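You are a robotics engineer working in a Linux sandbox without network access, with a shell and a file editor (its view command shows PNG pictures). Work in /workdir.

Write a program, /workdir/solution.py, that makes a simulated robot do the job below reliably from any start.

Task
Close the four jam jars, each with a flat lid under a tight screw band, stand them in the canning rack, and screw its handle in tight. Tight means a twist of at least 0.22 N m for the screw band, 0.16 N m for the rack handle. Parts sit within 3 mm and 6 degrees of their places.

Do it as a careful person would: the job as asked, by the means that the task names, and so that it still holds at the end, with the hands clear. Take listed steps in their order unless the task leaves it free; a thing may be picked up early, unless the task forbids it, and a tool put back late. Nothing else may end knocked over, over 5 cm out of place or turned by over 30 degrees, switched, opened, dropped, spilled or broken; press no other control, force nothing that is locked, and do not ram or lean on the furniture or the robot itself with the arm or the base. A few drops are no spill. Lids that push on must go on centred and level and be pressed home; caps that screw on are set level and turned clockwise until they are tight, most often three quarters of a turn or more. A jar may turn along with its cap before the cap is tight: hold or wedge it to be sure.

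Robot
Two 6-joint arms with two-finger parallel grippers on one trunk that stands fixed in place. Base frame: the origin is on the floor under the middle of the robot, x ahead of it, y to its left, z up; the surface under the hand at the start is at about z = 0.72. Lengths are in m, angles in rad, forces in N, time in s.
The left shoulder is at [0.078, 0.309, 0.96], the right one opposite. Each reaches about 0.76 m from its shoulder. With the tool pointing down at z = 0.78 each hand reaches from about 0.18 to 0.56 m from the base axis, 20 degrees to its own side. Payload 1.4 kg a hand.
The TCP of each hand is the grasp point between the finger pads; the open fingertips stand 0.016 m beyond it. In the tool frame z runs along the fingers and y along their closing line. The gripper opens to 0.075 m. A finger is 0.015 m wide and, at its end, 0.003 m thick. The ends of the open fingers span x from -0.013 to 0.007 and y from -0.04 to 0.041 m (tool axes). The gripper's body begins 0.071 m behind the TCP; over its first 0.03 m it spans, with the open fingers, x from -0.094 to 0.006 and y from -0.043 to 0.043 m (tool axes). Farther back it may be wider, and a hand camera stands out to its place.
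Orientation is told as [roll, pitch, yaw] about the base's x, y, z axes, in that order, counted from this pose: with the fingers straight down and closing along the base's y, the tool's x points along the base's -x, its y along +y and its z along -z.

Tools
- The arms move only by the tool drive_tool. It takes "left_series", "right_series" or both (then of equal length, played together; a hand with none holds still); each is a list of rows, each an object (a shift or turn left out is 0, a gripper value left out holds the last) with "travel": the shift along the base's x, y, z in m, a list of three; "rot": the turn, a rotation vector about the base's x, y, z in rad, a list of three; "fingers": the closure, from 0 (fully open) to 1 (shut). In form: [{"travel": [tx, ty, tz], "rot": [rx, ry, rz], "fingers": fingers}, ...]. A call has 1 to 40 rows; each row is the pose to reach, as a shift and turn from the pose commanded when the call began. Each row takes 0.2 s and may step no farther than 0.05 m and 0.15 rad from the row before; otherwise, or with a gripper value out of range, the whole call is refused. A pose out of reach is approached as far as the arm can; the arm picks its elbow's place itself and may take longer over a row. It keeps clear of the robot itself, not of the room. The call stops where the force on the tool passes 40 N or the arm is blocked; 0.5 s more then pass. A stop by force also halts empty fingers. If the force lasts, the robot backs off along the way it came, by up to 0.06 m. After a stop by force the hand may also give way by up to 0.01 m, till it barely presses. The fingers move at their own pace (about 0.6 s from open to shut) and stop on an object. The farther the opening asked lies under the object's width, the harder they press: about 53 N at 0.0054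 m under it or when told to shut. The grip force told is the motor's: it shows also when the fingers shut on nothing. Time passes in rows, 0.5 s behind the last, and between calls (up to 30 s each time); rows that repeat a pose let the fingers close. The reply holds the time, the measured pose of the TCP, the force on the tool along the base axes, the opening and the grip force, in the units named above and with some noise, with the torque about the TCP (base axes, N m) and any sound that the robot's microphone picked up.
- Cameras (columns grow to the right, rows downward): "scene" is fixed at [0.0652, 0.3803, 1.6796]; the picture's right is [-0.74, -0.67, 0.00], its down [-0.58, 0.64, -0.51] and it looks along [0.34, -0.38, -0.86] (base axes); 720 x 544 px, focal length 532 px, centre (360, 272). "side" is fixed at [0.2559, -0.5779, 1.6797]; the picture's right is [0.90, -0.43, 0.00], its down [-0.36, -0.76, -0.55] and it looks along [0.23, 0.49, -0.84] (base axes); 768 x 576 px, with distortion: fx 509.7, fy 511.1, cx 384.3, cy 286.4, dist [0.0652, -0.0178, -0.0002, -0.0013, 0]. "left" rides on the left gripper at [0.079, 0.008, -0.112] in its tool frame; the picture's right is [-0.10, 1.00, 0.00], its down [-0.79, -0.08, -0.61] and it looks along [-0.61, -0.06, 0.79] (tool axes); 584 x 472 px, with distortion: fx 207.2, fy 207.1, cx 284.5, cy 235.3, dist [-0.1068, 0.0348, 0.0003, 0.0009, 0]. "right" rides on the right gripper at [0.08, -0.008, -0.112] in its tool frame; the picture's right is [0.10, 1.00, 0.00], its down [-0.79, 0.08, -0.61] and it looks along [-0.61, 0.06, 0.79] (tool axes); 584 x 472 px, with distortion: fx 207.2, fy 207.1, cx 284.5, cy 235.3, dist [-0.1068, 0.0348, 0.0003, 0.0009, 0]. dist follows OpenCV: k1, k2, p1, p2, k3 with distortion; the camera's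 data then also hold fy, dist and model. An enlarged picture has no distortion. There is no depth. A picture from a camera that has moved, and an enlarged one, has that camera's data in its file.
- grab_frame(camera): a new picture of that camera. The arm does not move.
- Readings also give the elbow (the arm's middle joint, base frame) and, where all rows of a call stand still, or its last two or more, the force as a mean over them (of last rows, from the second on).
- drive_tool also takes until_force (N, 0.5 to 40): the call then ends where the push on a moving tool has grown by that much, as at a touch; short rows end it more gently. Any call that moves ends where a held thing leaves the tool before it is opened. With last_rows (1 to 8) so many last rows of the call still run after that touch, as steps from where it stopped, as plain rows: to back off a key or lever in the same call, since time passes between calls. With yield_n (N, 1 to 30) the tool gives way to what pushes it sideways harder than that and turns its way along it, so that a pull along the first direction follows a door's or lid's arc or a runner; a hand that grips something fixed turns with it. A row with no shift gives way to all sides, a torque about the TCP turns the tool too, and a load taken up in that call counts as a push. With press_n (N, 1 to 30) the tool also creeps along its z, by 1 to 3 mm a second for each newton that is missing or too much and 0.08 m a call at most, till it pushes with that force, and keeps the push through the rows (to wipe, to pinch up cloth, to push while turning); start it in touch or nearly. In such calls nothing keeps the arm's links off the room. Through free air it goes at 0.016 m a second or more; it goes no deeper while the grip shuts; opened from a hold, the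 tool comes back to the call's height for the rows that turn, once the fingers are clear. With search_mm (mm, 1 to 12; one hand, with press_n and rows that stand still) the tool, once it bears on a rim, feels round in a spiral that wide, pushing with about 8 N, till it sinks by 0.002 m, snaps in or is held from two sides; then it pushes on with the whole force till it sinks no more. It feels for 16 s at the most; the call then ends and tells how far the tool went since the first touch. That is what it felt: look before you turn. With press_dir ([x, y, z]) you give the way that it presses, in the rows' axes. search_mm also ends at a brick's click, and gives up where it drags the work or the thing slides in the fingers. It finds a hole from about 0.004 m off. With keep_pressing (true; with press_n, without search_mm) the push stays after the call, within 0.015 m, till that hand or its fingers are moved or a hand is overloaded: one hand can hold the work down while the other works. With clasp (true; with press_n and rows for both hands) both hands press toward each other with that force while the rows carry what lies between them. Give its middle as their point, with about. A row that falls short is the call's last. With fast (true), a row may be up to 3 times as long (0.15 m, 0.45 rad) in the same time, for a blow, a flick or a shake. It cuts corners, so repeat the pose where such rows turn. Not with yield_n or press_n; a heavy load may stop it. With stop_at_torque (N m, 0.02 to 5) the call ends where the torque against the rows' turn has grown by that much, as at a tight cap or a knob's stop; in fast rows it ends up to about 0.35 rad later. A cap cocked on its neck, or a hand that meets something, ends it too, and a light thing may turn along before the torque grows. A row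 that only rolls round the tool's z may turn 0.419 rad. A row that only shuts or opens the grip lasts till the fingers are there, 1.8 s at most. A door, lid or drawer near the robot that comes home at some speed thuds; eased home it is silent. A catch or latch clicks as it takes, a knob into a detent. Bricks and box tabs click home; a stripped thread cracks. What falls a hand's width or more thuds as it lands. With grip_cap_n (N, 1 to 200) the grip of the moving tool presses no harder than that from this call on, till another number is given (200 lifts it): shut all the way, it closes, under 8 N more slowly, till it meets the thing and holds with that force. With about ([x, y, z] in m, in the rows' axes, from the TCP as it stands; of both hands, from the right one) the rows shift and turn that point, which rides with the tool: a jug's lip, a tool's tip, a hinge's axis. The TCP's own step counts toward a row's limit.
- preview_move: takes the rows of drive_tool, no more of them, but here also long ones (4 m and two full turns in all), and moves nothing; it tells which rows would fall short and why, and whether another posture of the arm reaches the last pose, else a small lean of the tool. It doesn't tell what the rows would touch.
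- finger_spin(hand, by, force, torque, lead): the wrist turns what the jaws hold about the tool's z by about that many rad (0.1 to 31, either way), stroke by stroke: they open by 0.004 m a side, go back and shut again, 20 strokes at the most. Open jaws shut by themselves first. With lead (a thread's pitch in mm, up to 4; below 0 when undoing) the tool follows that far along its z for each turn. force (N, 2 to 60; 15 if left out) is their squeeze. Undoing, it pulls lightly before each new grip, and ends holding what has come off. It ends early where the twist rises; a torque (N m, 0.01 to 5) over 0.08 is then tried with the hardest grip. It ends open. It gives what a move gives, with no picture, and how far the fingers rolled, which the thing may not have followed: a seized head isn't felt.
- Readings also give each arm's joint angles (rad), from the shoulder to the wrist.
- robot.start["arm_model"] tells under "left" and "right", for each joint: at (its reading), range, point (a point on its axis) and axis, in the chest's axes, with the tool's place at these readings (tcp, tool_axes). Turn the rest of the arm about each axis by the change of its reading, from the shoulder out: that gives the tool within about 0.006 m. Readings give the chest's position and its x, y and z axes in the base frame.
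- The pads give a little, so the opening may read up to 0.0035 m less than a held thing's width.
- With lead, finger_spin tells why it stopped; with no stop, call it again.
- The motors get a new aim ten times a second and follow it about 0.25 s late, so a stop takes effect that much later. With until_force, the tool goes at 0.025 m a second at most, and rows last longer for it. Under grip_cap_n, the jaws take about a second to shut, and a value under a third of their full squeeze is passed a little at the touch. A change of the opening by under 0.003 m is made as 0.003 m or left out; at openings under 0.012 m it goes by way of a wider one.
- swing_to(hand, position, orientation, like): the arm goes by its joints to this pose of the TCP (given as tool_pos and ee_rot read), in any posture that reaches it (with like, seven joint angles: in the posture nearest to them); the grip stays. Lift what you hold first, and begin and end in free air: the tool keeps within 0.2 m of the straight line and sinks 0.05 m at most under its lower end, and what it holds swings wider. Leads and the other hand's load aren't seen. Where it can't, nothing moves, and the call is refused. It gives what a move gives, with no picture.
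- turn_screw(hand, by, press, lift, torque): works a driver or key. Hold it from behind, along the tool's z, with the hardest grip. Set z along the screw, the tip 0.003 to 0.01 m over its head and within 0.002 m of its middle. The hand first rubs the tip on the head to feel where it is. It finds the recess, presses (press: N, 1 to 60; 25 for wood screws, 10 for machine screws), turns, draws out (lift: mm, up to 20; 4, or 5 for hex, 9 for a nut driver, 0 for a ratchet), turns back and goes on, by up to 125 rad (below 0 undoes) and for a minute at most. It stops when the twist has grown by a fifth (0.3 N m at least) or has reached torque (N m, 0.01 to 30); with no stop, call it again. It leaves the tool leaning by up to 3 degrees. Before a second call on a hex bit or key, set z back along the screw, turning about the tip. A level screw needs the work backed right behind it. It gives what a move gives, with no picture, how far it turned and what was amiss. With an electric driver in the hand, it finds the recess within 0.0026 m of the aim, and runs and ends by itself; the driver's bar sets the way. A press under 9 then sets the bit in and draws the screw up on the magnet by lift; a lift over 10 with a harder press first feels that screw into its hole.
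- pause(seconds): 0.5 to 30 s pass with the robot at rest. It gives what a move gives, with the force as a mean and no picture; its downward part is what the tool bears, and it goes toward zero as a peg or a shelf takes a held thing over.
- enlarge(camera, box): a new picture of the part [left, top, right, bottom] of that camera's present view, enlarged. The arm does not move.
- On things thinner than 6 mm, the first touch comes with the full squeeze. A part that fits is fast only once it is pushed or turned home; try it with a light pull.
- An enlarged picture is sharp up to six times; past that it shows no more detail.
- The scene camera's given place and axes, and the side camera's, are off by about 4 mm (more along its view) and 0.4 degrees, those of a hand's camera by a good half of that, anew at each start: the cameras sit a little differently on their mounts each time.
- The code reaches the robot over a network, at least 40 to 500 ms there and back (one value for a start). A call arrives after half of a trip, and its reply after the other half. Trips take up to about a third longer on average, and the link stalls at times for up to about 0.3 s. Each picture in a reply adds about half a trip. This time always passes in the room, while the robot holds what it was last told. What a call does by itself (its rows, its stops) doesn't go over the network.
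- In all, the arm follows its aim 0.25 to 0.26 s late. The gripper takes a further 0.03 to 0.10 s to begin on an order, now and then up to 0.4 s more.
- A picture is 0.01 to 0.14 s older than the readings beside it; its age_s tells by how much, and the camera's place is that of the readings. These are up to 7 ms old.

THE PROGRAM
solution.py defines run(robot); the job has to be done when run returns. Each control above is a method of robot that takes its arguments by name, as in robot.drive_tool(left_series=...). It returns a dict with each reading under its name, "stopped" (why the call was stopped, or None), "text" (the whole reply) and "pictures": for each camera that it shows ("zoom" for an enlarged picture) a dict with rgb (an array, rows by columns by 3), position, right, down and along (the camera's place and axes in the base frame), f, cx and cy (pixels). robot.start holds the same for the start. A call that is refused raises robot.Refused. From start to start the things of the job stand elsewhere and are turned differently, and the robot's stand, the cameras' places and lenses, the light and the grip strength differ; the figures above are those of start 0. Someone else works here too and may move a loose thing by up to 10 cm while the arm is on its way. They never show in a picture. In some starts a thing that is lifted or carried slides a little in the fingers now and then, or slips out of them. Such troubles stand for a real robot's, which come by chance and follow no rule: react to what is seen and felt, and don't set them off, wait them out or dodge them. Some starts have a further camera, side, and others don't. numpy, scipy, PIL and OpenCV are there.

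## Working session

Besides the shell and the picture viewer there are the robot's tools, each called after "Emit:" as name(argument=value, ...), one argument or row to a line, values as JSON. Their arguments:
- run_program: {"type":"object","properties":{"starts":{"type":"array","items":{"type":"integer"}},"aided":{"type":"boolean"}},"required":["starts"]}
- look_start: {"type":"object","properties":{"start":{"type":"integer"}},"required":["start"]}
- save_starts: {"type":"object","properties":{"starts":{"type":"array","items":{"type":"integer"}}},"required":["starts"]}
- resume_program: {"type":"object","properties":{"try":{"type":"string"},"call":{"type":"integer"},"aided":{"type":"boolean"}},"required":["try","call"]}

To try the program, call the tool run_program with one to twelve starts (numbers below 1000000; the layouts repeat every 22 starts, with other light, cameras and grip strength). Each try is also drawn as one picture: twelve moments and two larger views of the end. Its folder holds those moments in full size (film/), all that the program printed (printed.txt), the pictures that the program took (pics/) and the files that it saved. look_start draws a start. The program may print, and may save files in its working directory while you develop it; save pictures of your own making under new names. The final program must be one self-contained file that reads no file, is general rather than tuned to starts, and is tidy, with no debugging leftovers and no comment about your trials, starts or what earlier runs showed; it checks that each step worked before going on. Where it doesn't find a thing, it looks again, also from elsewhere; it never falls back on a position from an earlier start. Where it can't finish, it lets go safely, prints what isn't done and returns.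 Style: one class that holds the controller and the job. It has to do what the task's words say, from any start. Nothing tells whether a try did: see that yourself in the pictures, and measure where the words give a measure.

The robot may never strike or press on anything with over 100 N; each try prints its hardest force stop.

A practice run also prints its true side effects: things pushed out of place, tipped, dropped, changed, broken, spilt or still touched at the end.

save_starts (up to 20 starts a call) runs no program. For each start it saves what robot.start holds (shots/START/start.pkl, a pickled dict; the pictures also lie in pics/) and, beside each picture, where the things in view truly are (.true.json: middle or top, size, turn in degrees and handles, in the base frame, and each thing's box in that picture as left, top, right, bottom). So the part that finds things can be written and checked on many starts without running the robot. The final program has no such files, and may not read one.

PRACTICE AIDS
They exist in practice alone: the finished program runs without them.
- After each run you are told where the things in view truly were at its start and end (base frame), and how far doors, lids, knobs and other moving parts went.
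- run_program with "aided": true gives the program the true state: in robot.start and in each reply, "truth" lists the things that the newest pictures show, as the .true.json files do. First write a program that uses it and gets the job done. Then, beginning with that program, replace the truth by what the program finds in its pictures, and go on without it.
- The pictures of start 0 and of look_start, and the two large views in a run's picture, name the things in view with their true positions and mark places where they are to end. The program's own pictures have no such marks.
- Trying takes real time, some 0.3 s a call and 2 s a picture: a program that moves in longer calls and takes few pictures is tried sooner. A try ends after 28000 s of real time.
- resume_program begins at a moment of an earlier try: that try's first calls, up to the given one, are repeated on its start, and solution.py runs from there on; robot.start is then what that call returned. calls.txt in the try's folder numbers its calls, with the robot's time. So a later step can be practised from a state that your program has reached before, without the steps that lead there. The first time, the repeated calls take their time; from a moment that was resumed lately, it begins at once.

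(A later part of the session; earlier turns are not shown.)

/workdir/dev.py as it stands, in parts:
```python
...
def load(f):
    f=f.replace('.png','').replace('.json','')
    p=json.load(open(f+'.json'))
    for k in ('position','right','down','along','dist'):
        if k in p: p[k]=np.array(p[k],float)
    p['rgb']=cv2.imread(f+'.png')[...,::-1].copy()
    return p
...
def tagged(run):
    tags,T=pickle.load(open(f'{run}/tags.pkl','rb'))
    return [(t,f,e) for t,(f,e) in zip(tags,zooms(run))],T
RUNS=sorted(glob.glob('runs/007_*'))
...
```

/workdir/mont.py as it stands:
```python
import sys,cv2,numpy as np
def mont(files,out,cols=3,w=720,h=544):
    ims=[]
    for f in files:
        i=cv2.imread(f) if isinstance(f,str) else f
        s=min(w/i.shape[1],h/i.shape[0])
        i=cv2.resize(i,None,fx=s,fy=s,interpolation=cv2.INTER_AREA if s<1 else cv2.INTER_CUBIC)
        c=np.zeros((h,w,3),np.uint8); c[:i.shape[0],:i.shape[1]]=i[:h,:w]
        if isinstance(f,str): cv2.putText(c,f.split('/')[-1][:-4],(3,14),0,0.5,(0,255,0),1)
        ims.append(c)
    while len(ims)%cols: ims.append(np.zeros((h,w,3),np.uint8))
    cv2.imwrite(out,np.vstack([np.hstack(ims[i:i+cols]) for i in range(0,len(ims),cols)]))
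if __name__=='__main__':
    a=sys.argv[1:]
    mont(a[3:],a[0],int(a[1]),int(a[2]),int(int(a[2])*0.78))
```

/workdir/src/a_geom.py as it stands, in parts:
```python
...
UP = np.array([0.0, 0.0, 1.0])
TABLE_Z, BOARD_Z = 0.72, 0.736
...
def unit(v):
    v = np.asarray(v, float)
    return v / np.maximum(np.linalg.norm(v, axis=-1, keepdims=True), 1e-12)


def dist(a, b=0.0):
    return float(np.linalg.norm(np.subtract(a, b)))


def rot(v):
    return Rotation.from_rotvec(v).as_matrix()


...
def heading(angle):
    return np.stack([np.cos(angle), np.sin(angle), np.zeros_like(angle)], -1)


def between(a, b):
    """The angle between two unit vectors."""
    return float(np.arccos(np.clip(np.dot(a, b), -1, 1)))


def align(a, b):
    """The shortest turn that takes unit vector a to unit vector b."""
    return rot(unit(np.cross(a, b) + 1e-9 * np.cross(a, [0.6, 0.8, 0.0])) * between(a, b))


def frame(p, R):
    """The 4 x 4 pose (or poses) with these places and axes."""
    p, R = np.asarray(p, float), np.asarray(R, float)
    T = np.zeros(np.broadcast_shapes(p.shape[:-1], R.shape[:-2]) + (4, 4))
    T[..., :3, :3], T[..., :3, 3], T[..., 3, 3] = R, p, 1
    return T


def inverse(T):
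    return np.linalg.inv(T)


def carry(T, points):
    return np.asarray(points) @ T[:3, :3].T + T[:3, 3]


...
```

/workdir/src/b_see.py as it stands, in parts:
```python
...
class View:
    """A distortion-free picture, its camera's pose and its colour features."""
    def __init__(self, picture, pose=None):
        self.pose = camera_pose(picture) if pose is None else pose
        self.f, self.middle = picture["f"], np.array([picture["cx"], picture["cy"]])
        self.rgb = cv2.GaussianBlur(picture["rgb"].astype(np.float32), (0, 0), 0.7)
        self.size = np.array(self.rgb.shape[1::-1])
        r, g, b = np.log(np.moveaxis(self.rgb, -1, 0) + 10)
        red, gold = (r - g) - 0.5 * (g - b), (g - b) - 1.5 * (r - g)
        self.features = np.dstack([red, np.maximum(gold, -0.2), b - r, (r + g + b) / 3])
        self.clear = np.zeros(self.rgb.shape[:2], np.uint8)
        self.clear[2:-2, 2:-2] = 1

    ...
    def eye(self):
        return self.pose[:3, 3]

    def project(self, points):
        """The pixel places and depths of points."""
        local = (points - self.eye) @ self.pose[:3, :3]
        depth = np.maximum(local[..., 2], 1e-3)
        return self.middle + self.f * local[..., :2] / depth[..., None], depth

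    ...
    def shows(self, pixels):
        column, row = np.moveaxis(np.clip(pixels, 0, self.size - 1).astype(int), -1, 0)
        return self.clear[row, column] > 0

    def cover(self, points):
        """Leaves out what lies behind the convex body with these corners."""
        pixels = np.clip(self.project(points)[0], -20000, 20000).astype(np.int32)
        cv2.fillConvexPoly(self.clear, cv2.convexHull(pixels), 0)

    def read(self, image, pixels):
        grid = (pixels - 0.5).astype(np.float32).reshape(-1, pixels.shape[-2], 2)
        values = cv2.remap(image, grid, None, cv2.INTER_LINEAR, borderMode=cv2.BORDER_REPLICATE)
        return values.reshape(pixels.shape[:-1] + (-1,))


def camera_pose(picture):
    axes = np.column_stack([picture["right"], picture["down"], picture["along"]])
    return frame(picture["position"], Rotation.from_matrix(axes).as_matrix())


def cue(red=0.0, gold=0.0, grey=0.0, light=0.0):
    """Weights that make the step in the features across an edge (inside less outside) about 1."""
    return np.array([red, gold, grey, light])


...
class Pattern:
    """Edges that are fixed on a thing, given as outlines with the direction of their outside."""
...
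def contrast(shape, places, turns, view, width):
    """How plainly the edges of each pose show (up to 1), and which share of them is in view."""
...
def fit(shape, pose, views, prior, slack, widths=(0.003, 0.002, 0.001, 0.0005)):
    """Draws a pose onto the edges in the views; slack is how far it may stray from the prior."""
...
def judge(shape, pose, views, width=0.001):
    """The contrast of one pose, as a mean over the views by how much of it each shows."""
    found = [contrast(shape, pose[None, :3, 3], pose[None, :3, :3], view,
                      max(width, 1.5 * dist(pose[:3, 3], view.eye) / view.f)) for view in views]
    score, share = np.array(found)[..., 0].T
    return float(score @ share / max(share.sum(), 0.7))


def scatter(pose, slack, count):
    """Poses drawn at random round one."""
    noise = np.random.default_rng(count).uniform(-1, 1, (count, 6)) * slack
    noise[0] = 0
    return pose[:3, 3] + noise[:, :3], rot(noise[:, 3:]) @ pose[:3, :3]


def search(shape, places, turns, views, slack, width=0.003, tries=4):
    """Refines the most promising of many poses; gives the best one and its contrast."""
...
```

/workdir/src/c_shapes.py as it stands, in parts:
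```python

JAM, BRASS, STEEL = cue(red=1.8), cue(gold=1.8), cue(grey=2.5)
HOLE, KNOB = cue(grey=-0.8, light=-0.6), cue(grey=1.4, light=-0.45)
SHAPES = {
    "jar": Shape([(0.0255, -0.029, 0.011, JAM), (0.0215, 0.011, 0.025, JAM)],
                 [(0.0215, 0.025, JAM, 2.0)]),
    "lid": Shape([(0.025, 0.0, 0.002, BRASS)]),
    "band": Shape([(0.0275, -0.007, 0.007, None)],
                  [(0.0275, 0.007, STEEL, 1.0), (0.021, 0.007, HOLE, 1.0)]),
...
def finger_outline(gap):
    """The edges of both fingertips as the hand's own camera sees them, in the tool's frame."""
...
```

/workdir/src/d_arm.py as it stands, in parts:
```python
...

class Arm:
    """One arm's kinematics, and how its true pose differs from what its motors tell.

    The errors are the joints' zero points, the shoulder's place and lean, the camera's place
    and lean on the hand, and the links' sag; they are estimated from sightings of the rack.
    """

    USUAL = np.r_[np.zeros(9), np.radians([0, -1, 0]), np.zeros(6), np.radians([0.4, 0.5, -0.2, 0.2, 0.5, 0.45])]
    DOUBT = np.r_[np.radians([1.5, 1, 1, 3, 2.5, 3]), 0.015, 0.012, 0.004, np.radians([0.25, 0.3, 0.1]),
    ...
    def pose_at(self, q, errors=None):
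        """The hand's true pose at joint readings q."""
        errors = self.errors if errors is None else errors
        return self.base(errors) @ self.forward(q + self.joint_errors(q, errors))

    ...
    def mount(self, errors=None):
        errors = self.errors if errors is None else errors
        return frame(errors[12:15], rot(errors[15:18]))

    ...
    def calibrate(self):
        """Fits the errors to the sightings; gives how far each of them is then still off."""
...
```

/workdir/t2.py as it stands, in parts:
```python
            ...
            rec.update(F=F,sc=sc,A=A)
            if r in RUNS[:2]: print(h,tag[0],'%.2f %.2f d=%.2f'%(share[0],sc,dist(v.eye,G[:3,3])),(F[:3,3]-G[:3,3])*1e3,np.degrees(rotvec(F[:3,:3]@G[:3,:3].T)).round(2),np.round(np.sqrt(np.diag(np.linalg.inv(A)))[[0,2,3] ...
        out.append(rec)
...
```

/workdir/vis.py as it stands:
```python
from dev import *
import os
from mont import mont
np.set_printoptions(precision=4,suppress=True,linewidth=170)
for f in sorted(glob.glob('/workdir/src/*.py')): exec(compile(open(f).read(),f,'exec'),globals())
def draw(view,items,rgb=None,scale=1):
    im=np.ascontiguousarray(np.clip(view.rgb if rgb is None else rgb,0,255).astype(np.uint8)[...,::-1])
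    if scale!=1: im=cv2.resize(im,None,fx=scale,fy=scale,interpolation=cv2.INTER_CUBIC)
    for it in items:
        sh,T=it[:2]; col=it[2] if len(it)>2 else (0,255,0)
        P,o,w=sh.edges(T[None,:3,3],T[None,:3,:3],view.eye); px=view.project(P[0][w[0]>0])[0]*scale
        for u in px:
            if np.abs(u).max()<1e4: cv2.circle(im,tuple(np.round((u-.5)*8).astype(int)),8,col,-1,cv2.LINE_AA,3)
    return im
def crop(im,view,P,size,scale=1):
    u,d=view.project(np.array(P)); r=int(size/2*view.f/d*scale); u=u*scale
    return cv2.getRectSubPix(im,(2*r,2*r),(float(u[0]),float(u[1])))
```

```bash
cd /workdir && cat > src/e2_find.py <<'E'


# ---------------------------------------------------------------- finding things

AREA = np.array([[0.2, -0.74], [0.86, 0.6]])
CELL = 0.002
# kind: the plane to look in, the cue and radius of its blob, the least contrast that counts as found
BLOBS = {"jar": (0.762, JAM, 0.026, 0.45), "lid": (0.742, BRASS, 0.022, 0.6),
         "band": (0.744, STEEL, 0.024, 0.55), "handle": (0.748, KNOB, 0.016, 0.45)}
# kind: ways to rest, as (lowest middle, highest middle, least tilt, most tilt)
RESTS = {"jar": [(0.753, 0.769, 0, 0.05), (0.747, 0.765, 1.5, 1.65), (0.747, 0.77, 0.2, 1.9)],
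         "lid": [(0.722, 0.749, 0, 0.05), (0.725, 0.749, 0, 0.6)],
         "band": [(0.727, 0.744, 0, 0.05), (0.73, 0.748, 0.1, 0.6)],
         "handle": [(0.73, 0.752, 1.2, 1.85), (0.73, 0.752, 1.35, 1.55)]}


def leads(kind, view):
    """Places in the plane of its kind where the view shows a blob like it, with their strengths."""
    height, colour, radius, _ = BLOBS[kind]
    x, y = np.meshgrid(*(np.arange(a, b, CELL) for a, b in AREA.T), indexing="ij")
    places = np.stack([x, y, height + 0 * x], -1)
    pixels = view.project(places)[0]
    level = (view.read(view.features, pixels) @ colour).astype(np.float32)
    if kind in ("jar", "lid"):
        level = np.clip(level, 0, 2)
    spread = np.hypot(*np.mgrid[-24:25, -24:25]) * CELL
    inner = np.exp(-((spread - radius) / 0.005) ** 2) if kind == "band" else 1.0 * (spread < 0.8 * radius)
    outer = (spread > 1.4 * radius) & (spread < 1.4 * radius + 0.012) | (kind == "band") & (spread < 0.014)
    strength = cv2.filter2D(level, -1, (inner / inner.sum() - outer / outer.sum()).astype(np.float32))
    strength *= cv2.erode(view.shows(pixels).astype(np.uint8), np.ones((9, 9)))
    peaks = (strength > 0.25) & (strength >= cv2.dilate(strength, np.ones((21, 21))))
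    return list(zip(strength[peaks], places[peaks]))


def resting_poses(kind, place, eye, reach, count=500):
    """Poses at rest in which the blob of this kind would be seen near a place."""
    random = np.random.default_rng(0)
    low, high, least, most = np.repeat(RESTS[kind], count, 0).T
    tilts = random.uniform(least, most)[:, None] * heading(random.uniform(0, 2 * np.pi, len(low)))
    turns = rot(tilts)
    blob = turns[:, :, 2] * (0.038 if kind == "handle" else 0.0)
    sight = (place - eye) / (place - eye)[2]
    places = place + sight * (random.uniform(low, high) + blob[:, 2] - place[2])[:, None] - blob
    return places + random.uniform(-reach, reach, places.shape) * [1, 1, 0], turns


def best_views(views, place, count=3):
    """The views that show a place largest, each from another standpoint."""
    chosen = []
    for view in sorted(views, key=lambda view: dist(view.eye, place) / view.f):
        round_it = place + 0.02 * heading(np.arange(4) * np.pi / 2)
        if view.shows(view.project(round_it)[0]).all() and all(dist(view.eye, other.eye) > 0.02 for other in chosen):
            chosen.append(view)
    return chosen[:count]


def find(kind, views, most=8):
    """The poses and contrasts of what looks like this kind, the plainest first."""
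    found, tried = [], []
    blobs = [(strength, place, view) for view in views for strength, place in leads(kind, view)]
    for _, place, view in sorted(blobs, key=lambda blob: -blob[0]):
        showing = best_views(views, place)
        if not showing or any(dist(place, other) < 0.02 for other in tried):
            continue
        tried.append(place)
        poses = resting_poses(kind, place, view.eye, 0.012)
        pose, score = search(SHAPES[kind], *poses, showing, [0.01, 0.01, 0.004, 0.2, 0.2, 0.2], 0.004, 6)
        found.append((pose, score))
        if len(tried) >= most:
            break
    found.sort(key=lambda item: -item[1])
    return [(pose, score) for i, (pose, score) in enumerate(found)
            if all(dist(pose[:3, 3], other[:3, 3]) > 0.04 for other, _ in found[:i])]


def board_outline():
    outs = heading(np.arange(4) * np.pi / 2)
    middles, along = outs * BOARD_HALF + BOARD_HALF[2] * UP, np.cross(UP, outs) * (BOARD_HALF - 0.015)
    return Pattern(middles - along, middles + along, outs, cue(grey=1.8, light=0.8), count=12)


def find_board(views, side):
    outline = board_outline()
    guess = frame([0.55, 0.3 * side, BOARD_Z - BOARD_HALF[2]], np.eye(3))
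    poses = scatter(guess, [0.13, 0.25, 0, 0, 0, 0.7], 5000)
    return search(outline, *poses, views, [0.03, 0.03, 1e-4, 1e-4, 1e-4, 0.2], 0.012, 6)
E
cat > off.py <<'E'
# offline: calibrated views of the 007 runs
from vis import *
import time
def views007(r):
    Z,T=tagged(r); rk=[t for t in T if 'canning' in t['name']][0]; CAL=[o for o in pickle.load(open('cal.pkl','rb')) if o['run']==r]
    G=CAL[0]['G']; out=[]; arms={'left':Arm('left',1),'right':Arm('right',-1)}; rec=[]; fv={'left':[],'right':[]}; Es=None
    for (tag,f,e),o in zip(Z,CAL):
        h=e[2]['camera']; p=load(f); ok=o.get('sc',0)>.7
        if h=='scene':
            if ok: Es=G@inverse(o['F'])
            rec.append((tag,f,h,None,None)); continue
        a=arms[h]; a.read(e[4]); rec.append((tag,f,h,a.joints+a.play,o['X']))
        if ok: a.sightings.append((a.joints+a.play,o['X']@inverse(o['V'])@o['F'],G))
        if p['f']>280: fv[h].append(View(p,o['X']))
    for h,a in arms.items():
        sl=np.array([.007,.004,.007]+[.001]*3); F,sc=search(finger_outline(.075),*scatter(np.eye(4),sl,300),fv[h],sl,.002)
        a.usual[12:15]=-F[:3,3]; a.doubt[12:15]=.0007; a.calibrate()
    for tag,f,h,q,X in rec:
        out.append((tag,f,h,Es@camera_pose(load(f)) if h=='scene' else arms[h].pose_at(q)@arms[h].mount()@X))
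    return out,T
if __name__=='__main__': pickle.dump({r:views007(r) for r in RUNS},open('v007.pkl','wb'))
E
python3 off.py && cat > t12.py <<'E'
from vis import *
import time,sys
D=pickle.load(open('v007.pkl','rb')); mode=sys.argv[1]
for r,(L,T) in list(D.items())[int(sys.argv[2])::2]:
    V=[View(load(f),P) for tag,f,h,P in L if tag[0] in {'both':('scene','survey'),'scene':('scene',),'hand':('survey',)}[mode]]; t0=time.time(); s=r[-7:]
    for k in SHAPES:
        tt=[t for t in T if k in t['name'] and 'board' not in t['name']]; s+=' |'+k[:3]
        for pose,sc in find(k,V)[:len(tt)+1]:
            t=min(tt,key=lambda t:dist(t['centre'],pose[:3,3])); e=dist(t['centre'],pose[:3,3])*1e3; ti=np.degrees(between(pose[:3,2],UP))-t['tilt']
            s+=' %d'%(sc*100)+('x' if e>30 else '' if e<5 and abs(ti)<6 else '(%d,%d)'%(e,ti))
    for side in(1,-1):
        pose,sc=find_board(V,side); tt=[t for t in T if 'board' in t['name']]; s+=' B%d(%d)'%(sc*100,min(dist(t['centre'][:2],pose[:2,3]) for t in tt)*1e3)
    print(s,'%ds'%(time.time()-t0),flush=True)
E
export OMP_NUM_THREADS=1; python3 t12.py both 0 > /tmp/a & python3 t12.py both 1 > /tmp/b; wait; cat /tmp/a /tmp/b
```

```text
Traceback (most recent call last):
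  File "/workdir/off.py", line 21, in <module>
    if __name__=='__main__': pickle.dump({r:views007(r) for r in RUNS},open('v007.pkl','wb'))
                                            ~~~~~~~~^^^
  File "/workdir/off.py", line 17, in views007
    a.usual[12:15]=-F[:3,3]; a.doubt[12:15]=.0007; a.calibrate()
                                                   ~~~~~~~~~~~^^
  File "/workdir/src/d_arm.py", line 133, in calibrate
    joints, seen, truly = (np.array(a) for a in zip(*self.sightings))
    ^^^^^^^^^^^^^^^^^^^
ValueError: not enough values to unpack (expected 3, got 0)
python3.13: can't open file '/workdir/t12.py': [Errno 2] No such file or directory
python3.13: can't open file '/workdir/t12.py': [Errno 2] No such file or directory
```

```bash
cd /workdir && sed -i "s/o.get('sc',0)>.7/o.get('sc',0)>.55/" off.py && python3 off.py; cat > t12.py <<'E'
from vis import *
import time,sys
D=pickle.load(open('v007.pkl','rb')); mode=sys.argv[1]
for r,(L,T) in list(D.items())[int(sys.argv[2])::2]:
    V=[View(load(f),P) for tag,f,h,P in L if tag[0] in {'both':('scene','survey'),'scene':('scene',),'hand':('survey',)}[mode]]; t0=time.time(); s=r[-7:]
    for k in SHAPES:
        tt=[t for t in T if k in t['name'] and 'board' not in t['name']]; s+=' |'+k[:3]
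        for pose,sc in find(k,V)[:len(tt)+1]:
            t=min(tt,key=lambda t:dist(t['centre'],pose[:3,3])); e=dist(t['centre'],pose[:3,3])*1e3; ti=np.degrees(between(pose[:3,2],UP))-t['tilt']
            s+=' %d'%(sc*100)+('x' if e>30 else '' if e<5 and abs(ti)<6 else '(%d,%d)'%(e,ti))
    for side in(1,-1):
        pose,sc=find_board(V,side); tt=[t for t in T if 'board' in t['name']]; s+=' B%d(%d)'%(sc*100,min(dist(t['centre'][:2],pose[:2,3]) for t in tt)*1e3)
    print(s,'%ds'%(time.time()-t0),flush=True)
E
export OMP_NUM_THREADS=1; python3 t12.py both 0 > /tmp/a & python3 t12.py both 1 > /tmp/b; wait; cat /tmp/a /tmp/b
```

```text
_start0 |jar 65 56 46(5,2) 39 34x |lid 71 70 46 43(5,2) 24x |ban 83 82 23x 18x 10x |han 20x 19(5,0) B60(1) B56(2) 19s
start13 |jar 55(3,9) 43x 26(6,-3) 22x 20x |lid 61 56 36(5,3) 24x 15(18,34) |ban 69 68 68 66 20x |han 30(14,6) 17x B65(589) B45(22) 18s
start21 |jar 67 58 36x 29(8,31) |lid 69 66 46 43 25x |ban 77 74 63 61(5,1) 37x |han 27 23x B66(2) B62(1) 18s
start48 |jar 63 55x 32(6,-1) 30(20,63) 21(11,4) |lid 67 60(2,6) 42 36(5,5) 28x |ban 80 75 65 61 43x |han 23(16,-4) 20x B78(2) B70(608) 16s
start58 |jar 61 54x 48 29(18,39) 28(26,41) |lid 70 68 48 47 22x |ban 77 74 65 29x 18x |han 44 21x B51(2) B68(558) 18s
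start12 |jar 66 65 43x 28(12,36) |lid 72 69 46 44 24x |ban 79 63 59 56(7,-14) 16x |han 46 23x B55(600) B55(2) 19s
start17 |jar 59 58 40(29,3) 35x 23 |lid 67 65 62 50 21x |ban 88 77 69 59 24x |han 35 26x B78(0) B60(0) 17s
start46 |jar 62 60 33x 22(19,29) |lid 72 69 36 36 33x |ban 91 87 82(9,0) 58(13,0) 19x |han 32 24x B74(0) B61(0) 18s
start52 |jar 47x 33(8,84) 27 22x 20x |lid 72 63(6,2) 62 62 18x |ban 92 83 83 77 28x |han 35(7,-2) 15x B49(1) B63(2) 17s
start60 |jar 57(1,8) 44(6,31) 38x 30x 26(6,33) |lid 73 68 58(6,3) 38 18x |ban 90 87 61 16x 16x |han 39 24x B59(591) B66(2) 18s
```

```bash
cd /workdir && cat > t13.py <<'E'
from vis import *
import time,sys
D=pickle.load(open('v007.pkl','rb')); ims=[]; k=sys.argv[1]
for s in sys.argv[2:]:
    L,T=D['runs/007_start'+s]
    V=[View(load(f),P) for tag,f,h,P in L if tag[0] in ('scene','survey')]
    n=len([t for t in T if k in t['name'] and 'board' not in t['name']])
    for pose,sc in find(k,V)[:n+1]:
        vs=best_views(V,pose[:3,3])
        for v in vs:
            im=cv2.resize(crop(draw(v,[(SHAPES[k],pose)],None,2),v,pose[:3,3],.13,2),(220,220)); cv2.putText(im,'%s %d'%(s,100*judge(SHAPES[k],pose,[v])),(2,12),0,.5,(255,255,0)); ims.append(im)
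        ims+=[np.zeros((220,220,3),np.uint8)]*(3-len(vs))
mont(ims,'v/m.png',9,220,220)
E
python3 t13.py jar 13 48 52
```

```text
(no output)
```

View /workdir/v/m.png

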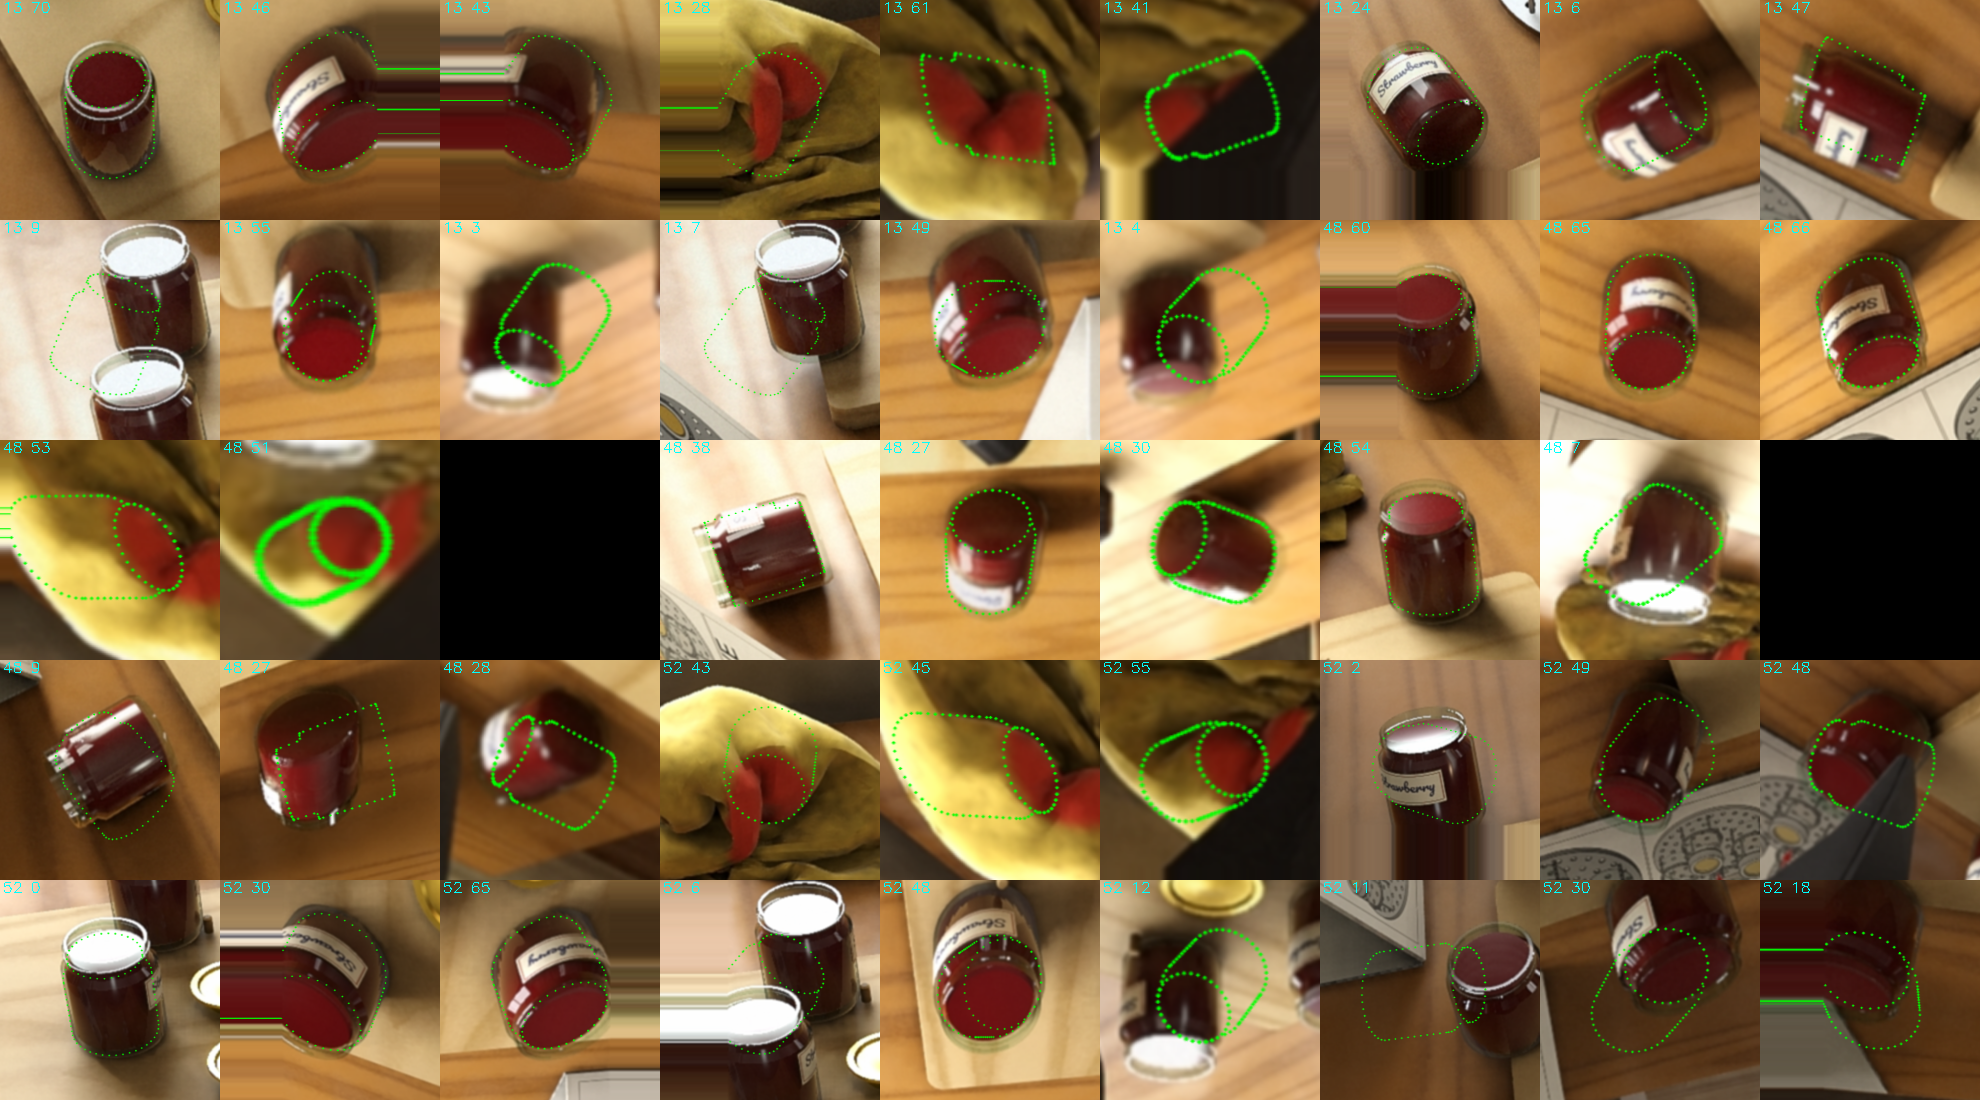

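```bash
cd /workdir && python3 - <<'E'
s=open('src/b_see.py').read()
s=s.replace('''        self.features = np.dstack([red, np.maximum(gold, -0.2), b - r, (r + g + b) / 3])
''','''        red, gold = (np.maximum(a - np.clip(np.median(a[::8, ::8]), -0.3, 0.4), 0) for a in (red, gold))
        self.features = np.dstack([np.log1p(3 * red), gold, b - r, (r + g + b) / 3])
''')
open('src/b_see.py','w').write(s)
s=open('src/c_shapes.py').read()
s=s.replace("cue(red=1.8)","cue(red=1.2, light=-0.4)")
open('src/c_shapes.py','w').write(s)
s=open('src/d_arm.py').read()
s=s.replace('''class Arm:''','''def hand_hulls(gap):
    """The corners of the two fingers and of the palm."""
    finger = np.array([(x, y, z) for z, back, thick in ((17, -6, 4), (-20, -44, 11), (-46, -96, 24))
                       for x in (back, 7.5) for y in (-0.7, thick)]) / 1000 + [0, gap / 2, 0]
    palm = np.array([(x, y, z) for x in (-0.096, 0.007) for y in (-0.066, 0.066) for z in (-0.05, -0.075)])
    return finger, finger * [1, -1, 1], palm


class Arm:''')
open('src/d_arm.py','w').write(s)
s=open('off.py').read()
s=s.replace("arms[h].mount()@X))","arms[h].mount()@X,None if h=='scene' else arms[h].pose_at(q)))")
s=s.replace("if __name__","""def mk(f,P,tool):
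    v=View(load(f),P)
    if tool is not None:
        for hl in hand_hulls(.075): v.cover(carry(tool,hl))
    return v
if __name__""")
open('off.py','w').write(s)
E
python3 off.py; cat > lab.py <<'E'
from off import *
D=pickle.load(open('v007.pkl','rb')); LAB={}; ims=[]
for r,(L,T) in D.items():
    V=[(tag,mk(f,P,tl)) for tag,f,h,P,tl in L if tag[0]!='rack']; LAB[r]=[]
    for t in T:
        k=[k for k in SHAPES if k in t['name'] and 'board' not in t['name']]
        if not k: continue
        k=k[0]; c=np.array(t['centre']); vs=best_views([v for tag,v in V],c,5); ti=np.radians(t['tilt'])
        R=rot(ti*heading(np.arange(72)*np.pi/36)); sc=sum(np.prod(contrast(SHAPES[k],np.tile(c,(72,1)),R,v,.002),0) for v in vs)
        i=sc.argmax(); P=frame(c,R[i]); 
        if t['tilt']>3: P=fit(SHAPES[k],P,vs,P,[.0005]*3+[.05]*3,(.002,.0015)); P[:3,3]=c
        LAB[r].append((k,P,t))
        if t['tilt']>3 and k in('jar','handle'):
            az=np.degrees(np.arctan2(P[1,2],P[0,2])); print(r[-2:],k,c,t['tilt'],'yaw',t['yaw'],'az %.0f'%az,'d %.0f'%((az-t['yaw']+180)%360-180),'%.2f %.2f'%(sc[i]/len(vs),sc[(i+36)%72]/len(vs)))
            if k=='jar':
              for v in vs[:3]:
                im=draw(v,[(SHAPES[k],P)],None,2); im=cv2.resize(crop(im,v,c,.12,2),(220,220)); cv2.putText(im,r[-2:],(2,12),0,.5,(255,255,0)); ims.append(im)
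pickle.dump(LAB,open('lab.pkl','wb')); mont(ims,'v/m.png',9,220,220)
E
python3 lab.py
```

```text
t0 handle [ 0.602 -0.472  0.749] 84 yaw 75.0 az 163 d 88 0.16 0.04
12 jar [ 0.72  -0.319  0.759] 56 yaw -19.0 az 3 d 22 0.60 0.21
12 handle [ 0.472 -0.529  0.749] 84 yaw 111.0 az -4 d -115 0.44 0.18
13 jar [0.639 0.036 0.747] 90 yaw -171.0 az -79 d 92 0.46 0.21
13 handle [ 0.454 -0.49   0.743] 73 yaw -84.0 az 130 d -146 0.45 0.09
17 jar [0.732 0.141 0.747] 90 yaw 87.0 az -5 d -92 0.61 0.15
17 jar [ 0.613 -0.533  0.747] 90 yaw 177.0 az 74 d -103 0.33 0.10
17 handle [ 0.536 -0.419  0.749] 85 yaw 101.0 az -15 d -116 0.56 0.23
21 jar [ 0.538 -0.6    0.747] 90 yaw -1.0 az 73 d 74 0.31 0.15
21 handle [ 0.57  -0.478  0.749] 84 yaw -80.0 az -176 d -96 0.32 0.12
46 jar [ 0.487 -0.201  0.748] 88 yaw -179.0 az 91 d -90 0.47 0.21
46 handle [ 0.708 -0.469  0.743] 73 yaw -2.0 az 176 d 178 0.37 0.03
48 jar [0.714 0.245 0.747] 90 yaw 95.0 az 6 d -89 0.42 0.24
48 jar [ 0.757 -0.403  0.747] 90 yaw -92.0 az -2 d 90 0.42 0.16
48 handle [ 0.631 -0.427  0.749] 84 yaw -137.0 az 41 d 178 0.32 0.12
52 jar [0.675 0.115 0.76 ] 21 yaw 145.0 az -98 d 117 0.40 0.21
52 handle [ 0.507 -0.438  0.743] 73 yaw -54.0 az 123 d 177 0.33 0.05
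58 jar [ 0.757 -0.405  0.747] 90 yaw 89.0 az -7 d -96 0.52 0.09
58 handle [ 0.543 -0.515  0.744] 100 yaw -92.0 az -82 d 10 0.48 0.27
60 jar [ 0.706 -0.419  0.748] 90 yaw 75.0 az -17 d -92 0.47 0.13
60 handle [ 0.375 -0.462  0.733] 84 yaw -97.0 az -21 d 76 0.57 0.20
```

View /workdir/v/m.png

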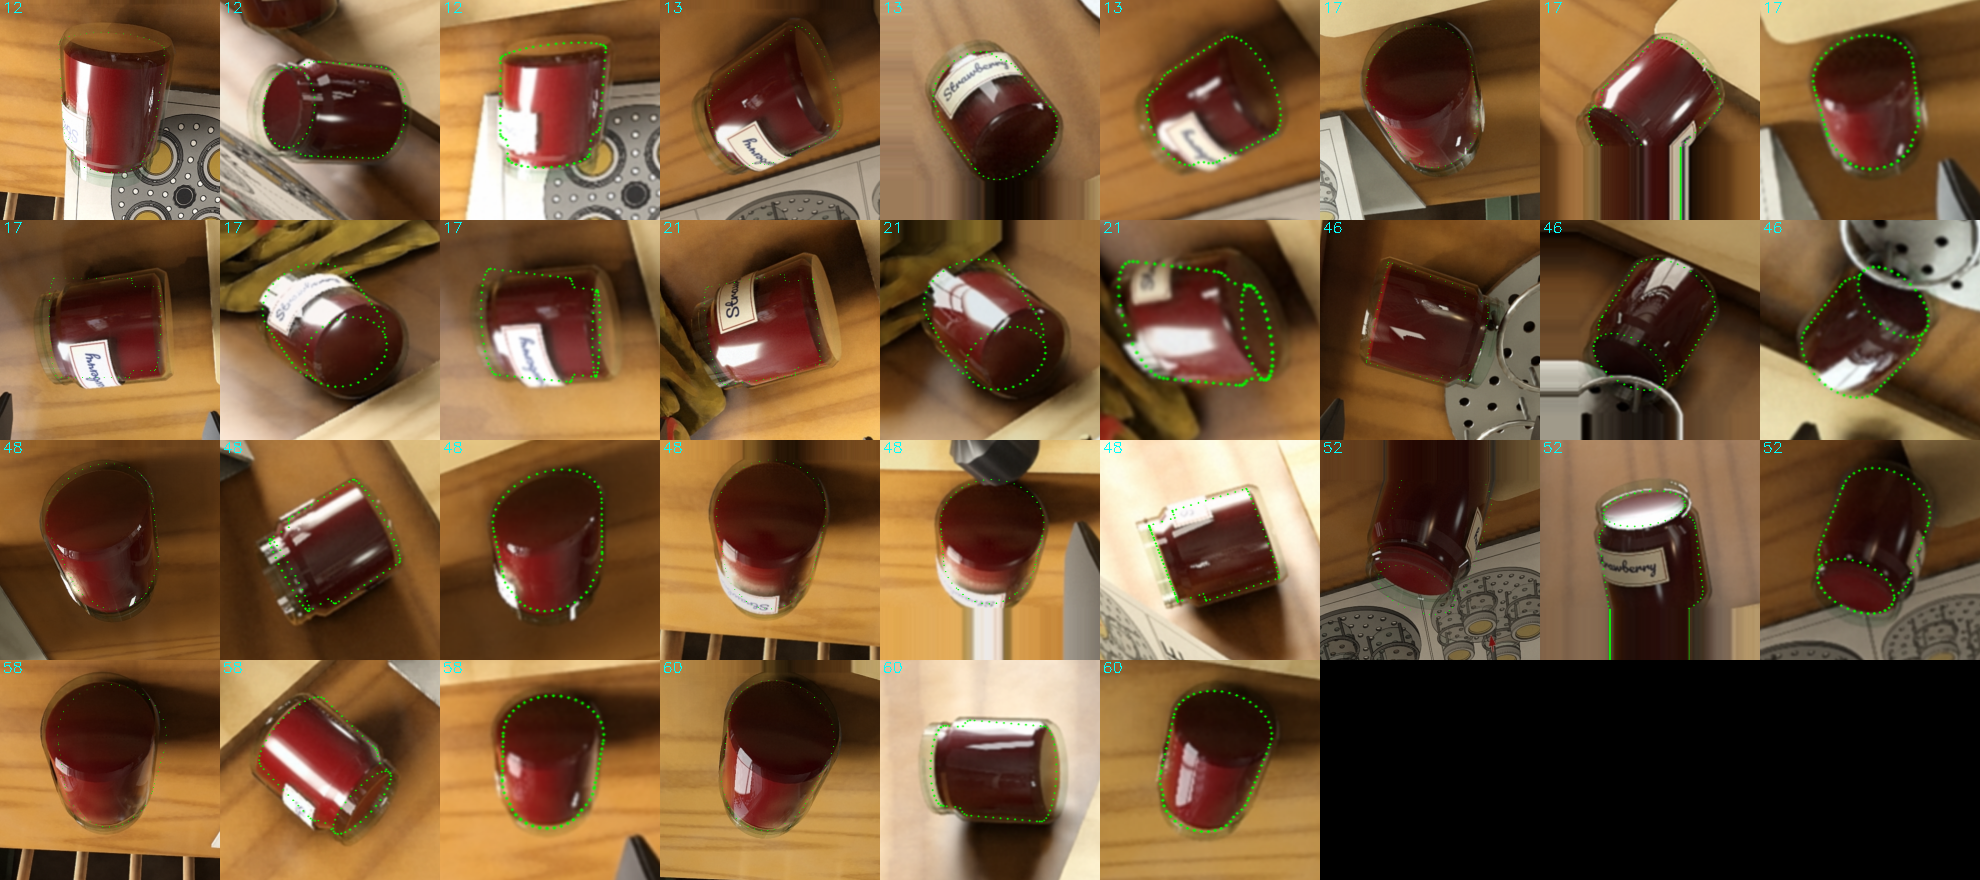

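```bash
cd /workdir && cat > lab2.py <<'E'
from off import *
D=pickle.load(open('v007.pkl','rb')); LAB=pickle.load(open('lab.pkl','rb'))
for r in LAB:
    for i,(k,P,t) in enumerate(LAB[r]):
        if k=='jar' and t['tilt']>85:
            az=np.degrees(np.arctan2(P[1,2],P[0,2])); sg=np.sign((az-t['yaw']+180)%360-180)
            if t['centre'][1]<-.5: sg=-sg
            a=np.sin(np.radians(t['tilt']))*heading(np.radians(t['yaw']+90*sg))+np.cos(np.radians(t['tilt']))*UP
            LAB[r][i]=(k,frame(t['centre'],align(UP,a)),t)
pickle.dump(LAB,open('lab.pkl','wb'))
def unwarp(v,P,H,Rr,res):
    e=carry(inverse(P),v.eye); rho=np.hypot(*e[:2]); a0=np.arctan2(e[1],e[0])
    h,r=np.meshgrid(np.arange(-H,H,res)+res/2,np.arange(-Rr,Rr,res)+res/2); an=a0+np.sign(r)*np.arccos(np.abs(r)/rho)
    X=carry(P,np.stack([np.abs(r)*np.cos(an),np.abs(r)*np.sin(an),h],-1)); im=v.read(v.rgb,v.project(X)[0])[...,::-1].astype(np.uint8).copy()
    for x in np.arange(-50,51,10):
        for y in np.arange(-30,31,10): cv2.drawMarker(im,(int((x*1e-3+H)/res),int((y*1e-3+Rr)/res)),(0,255,0),0,9 if x==0 or y==0 else 4)
    return im
ims=[];im2=[]
for r,(L,T) in D.items():
    for tag,f,h,P,tl in L:
        if tag[0] not in('scene','close'): continue
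        for k,Q,t in LAB[r]:
            if k in('jar','handle') and abs(unit(Q[:3,3]-P[:3,3])@Q[:3,2])<(.3 if k=='jar' else .2) and (tag[0]=='scene' or np.allclose(tag[2],Q[:3,3])):
                v=mk(f,P,tl)
                if not v.shows(v.project(Q[:3,3]+.035*heading(np.arange(4)*1.57))[0]).all(): continue
                if k=='jar': ims.append(unwarp(v,Q,.04,.035,.00016))
                else: im2.append(unwarp(v,fit(SHAPES[k],Q,[v],Q,[.001]*3+[.03]*3),.06,.022,.00012))
print(len(ims),len(im2)); mont(ims[:8],'v/m.png',4,500,438); mont(im2[:4],'v/m2.png',2,1000,367)
E
python3 lab2.py
```

```text
4 1
```

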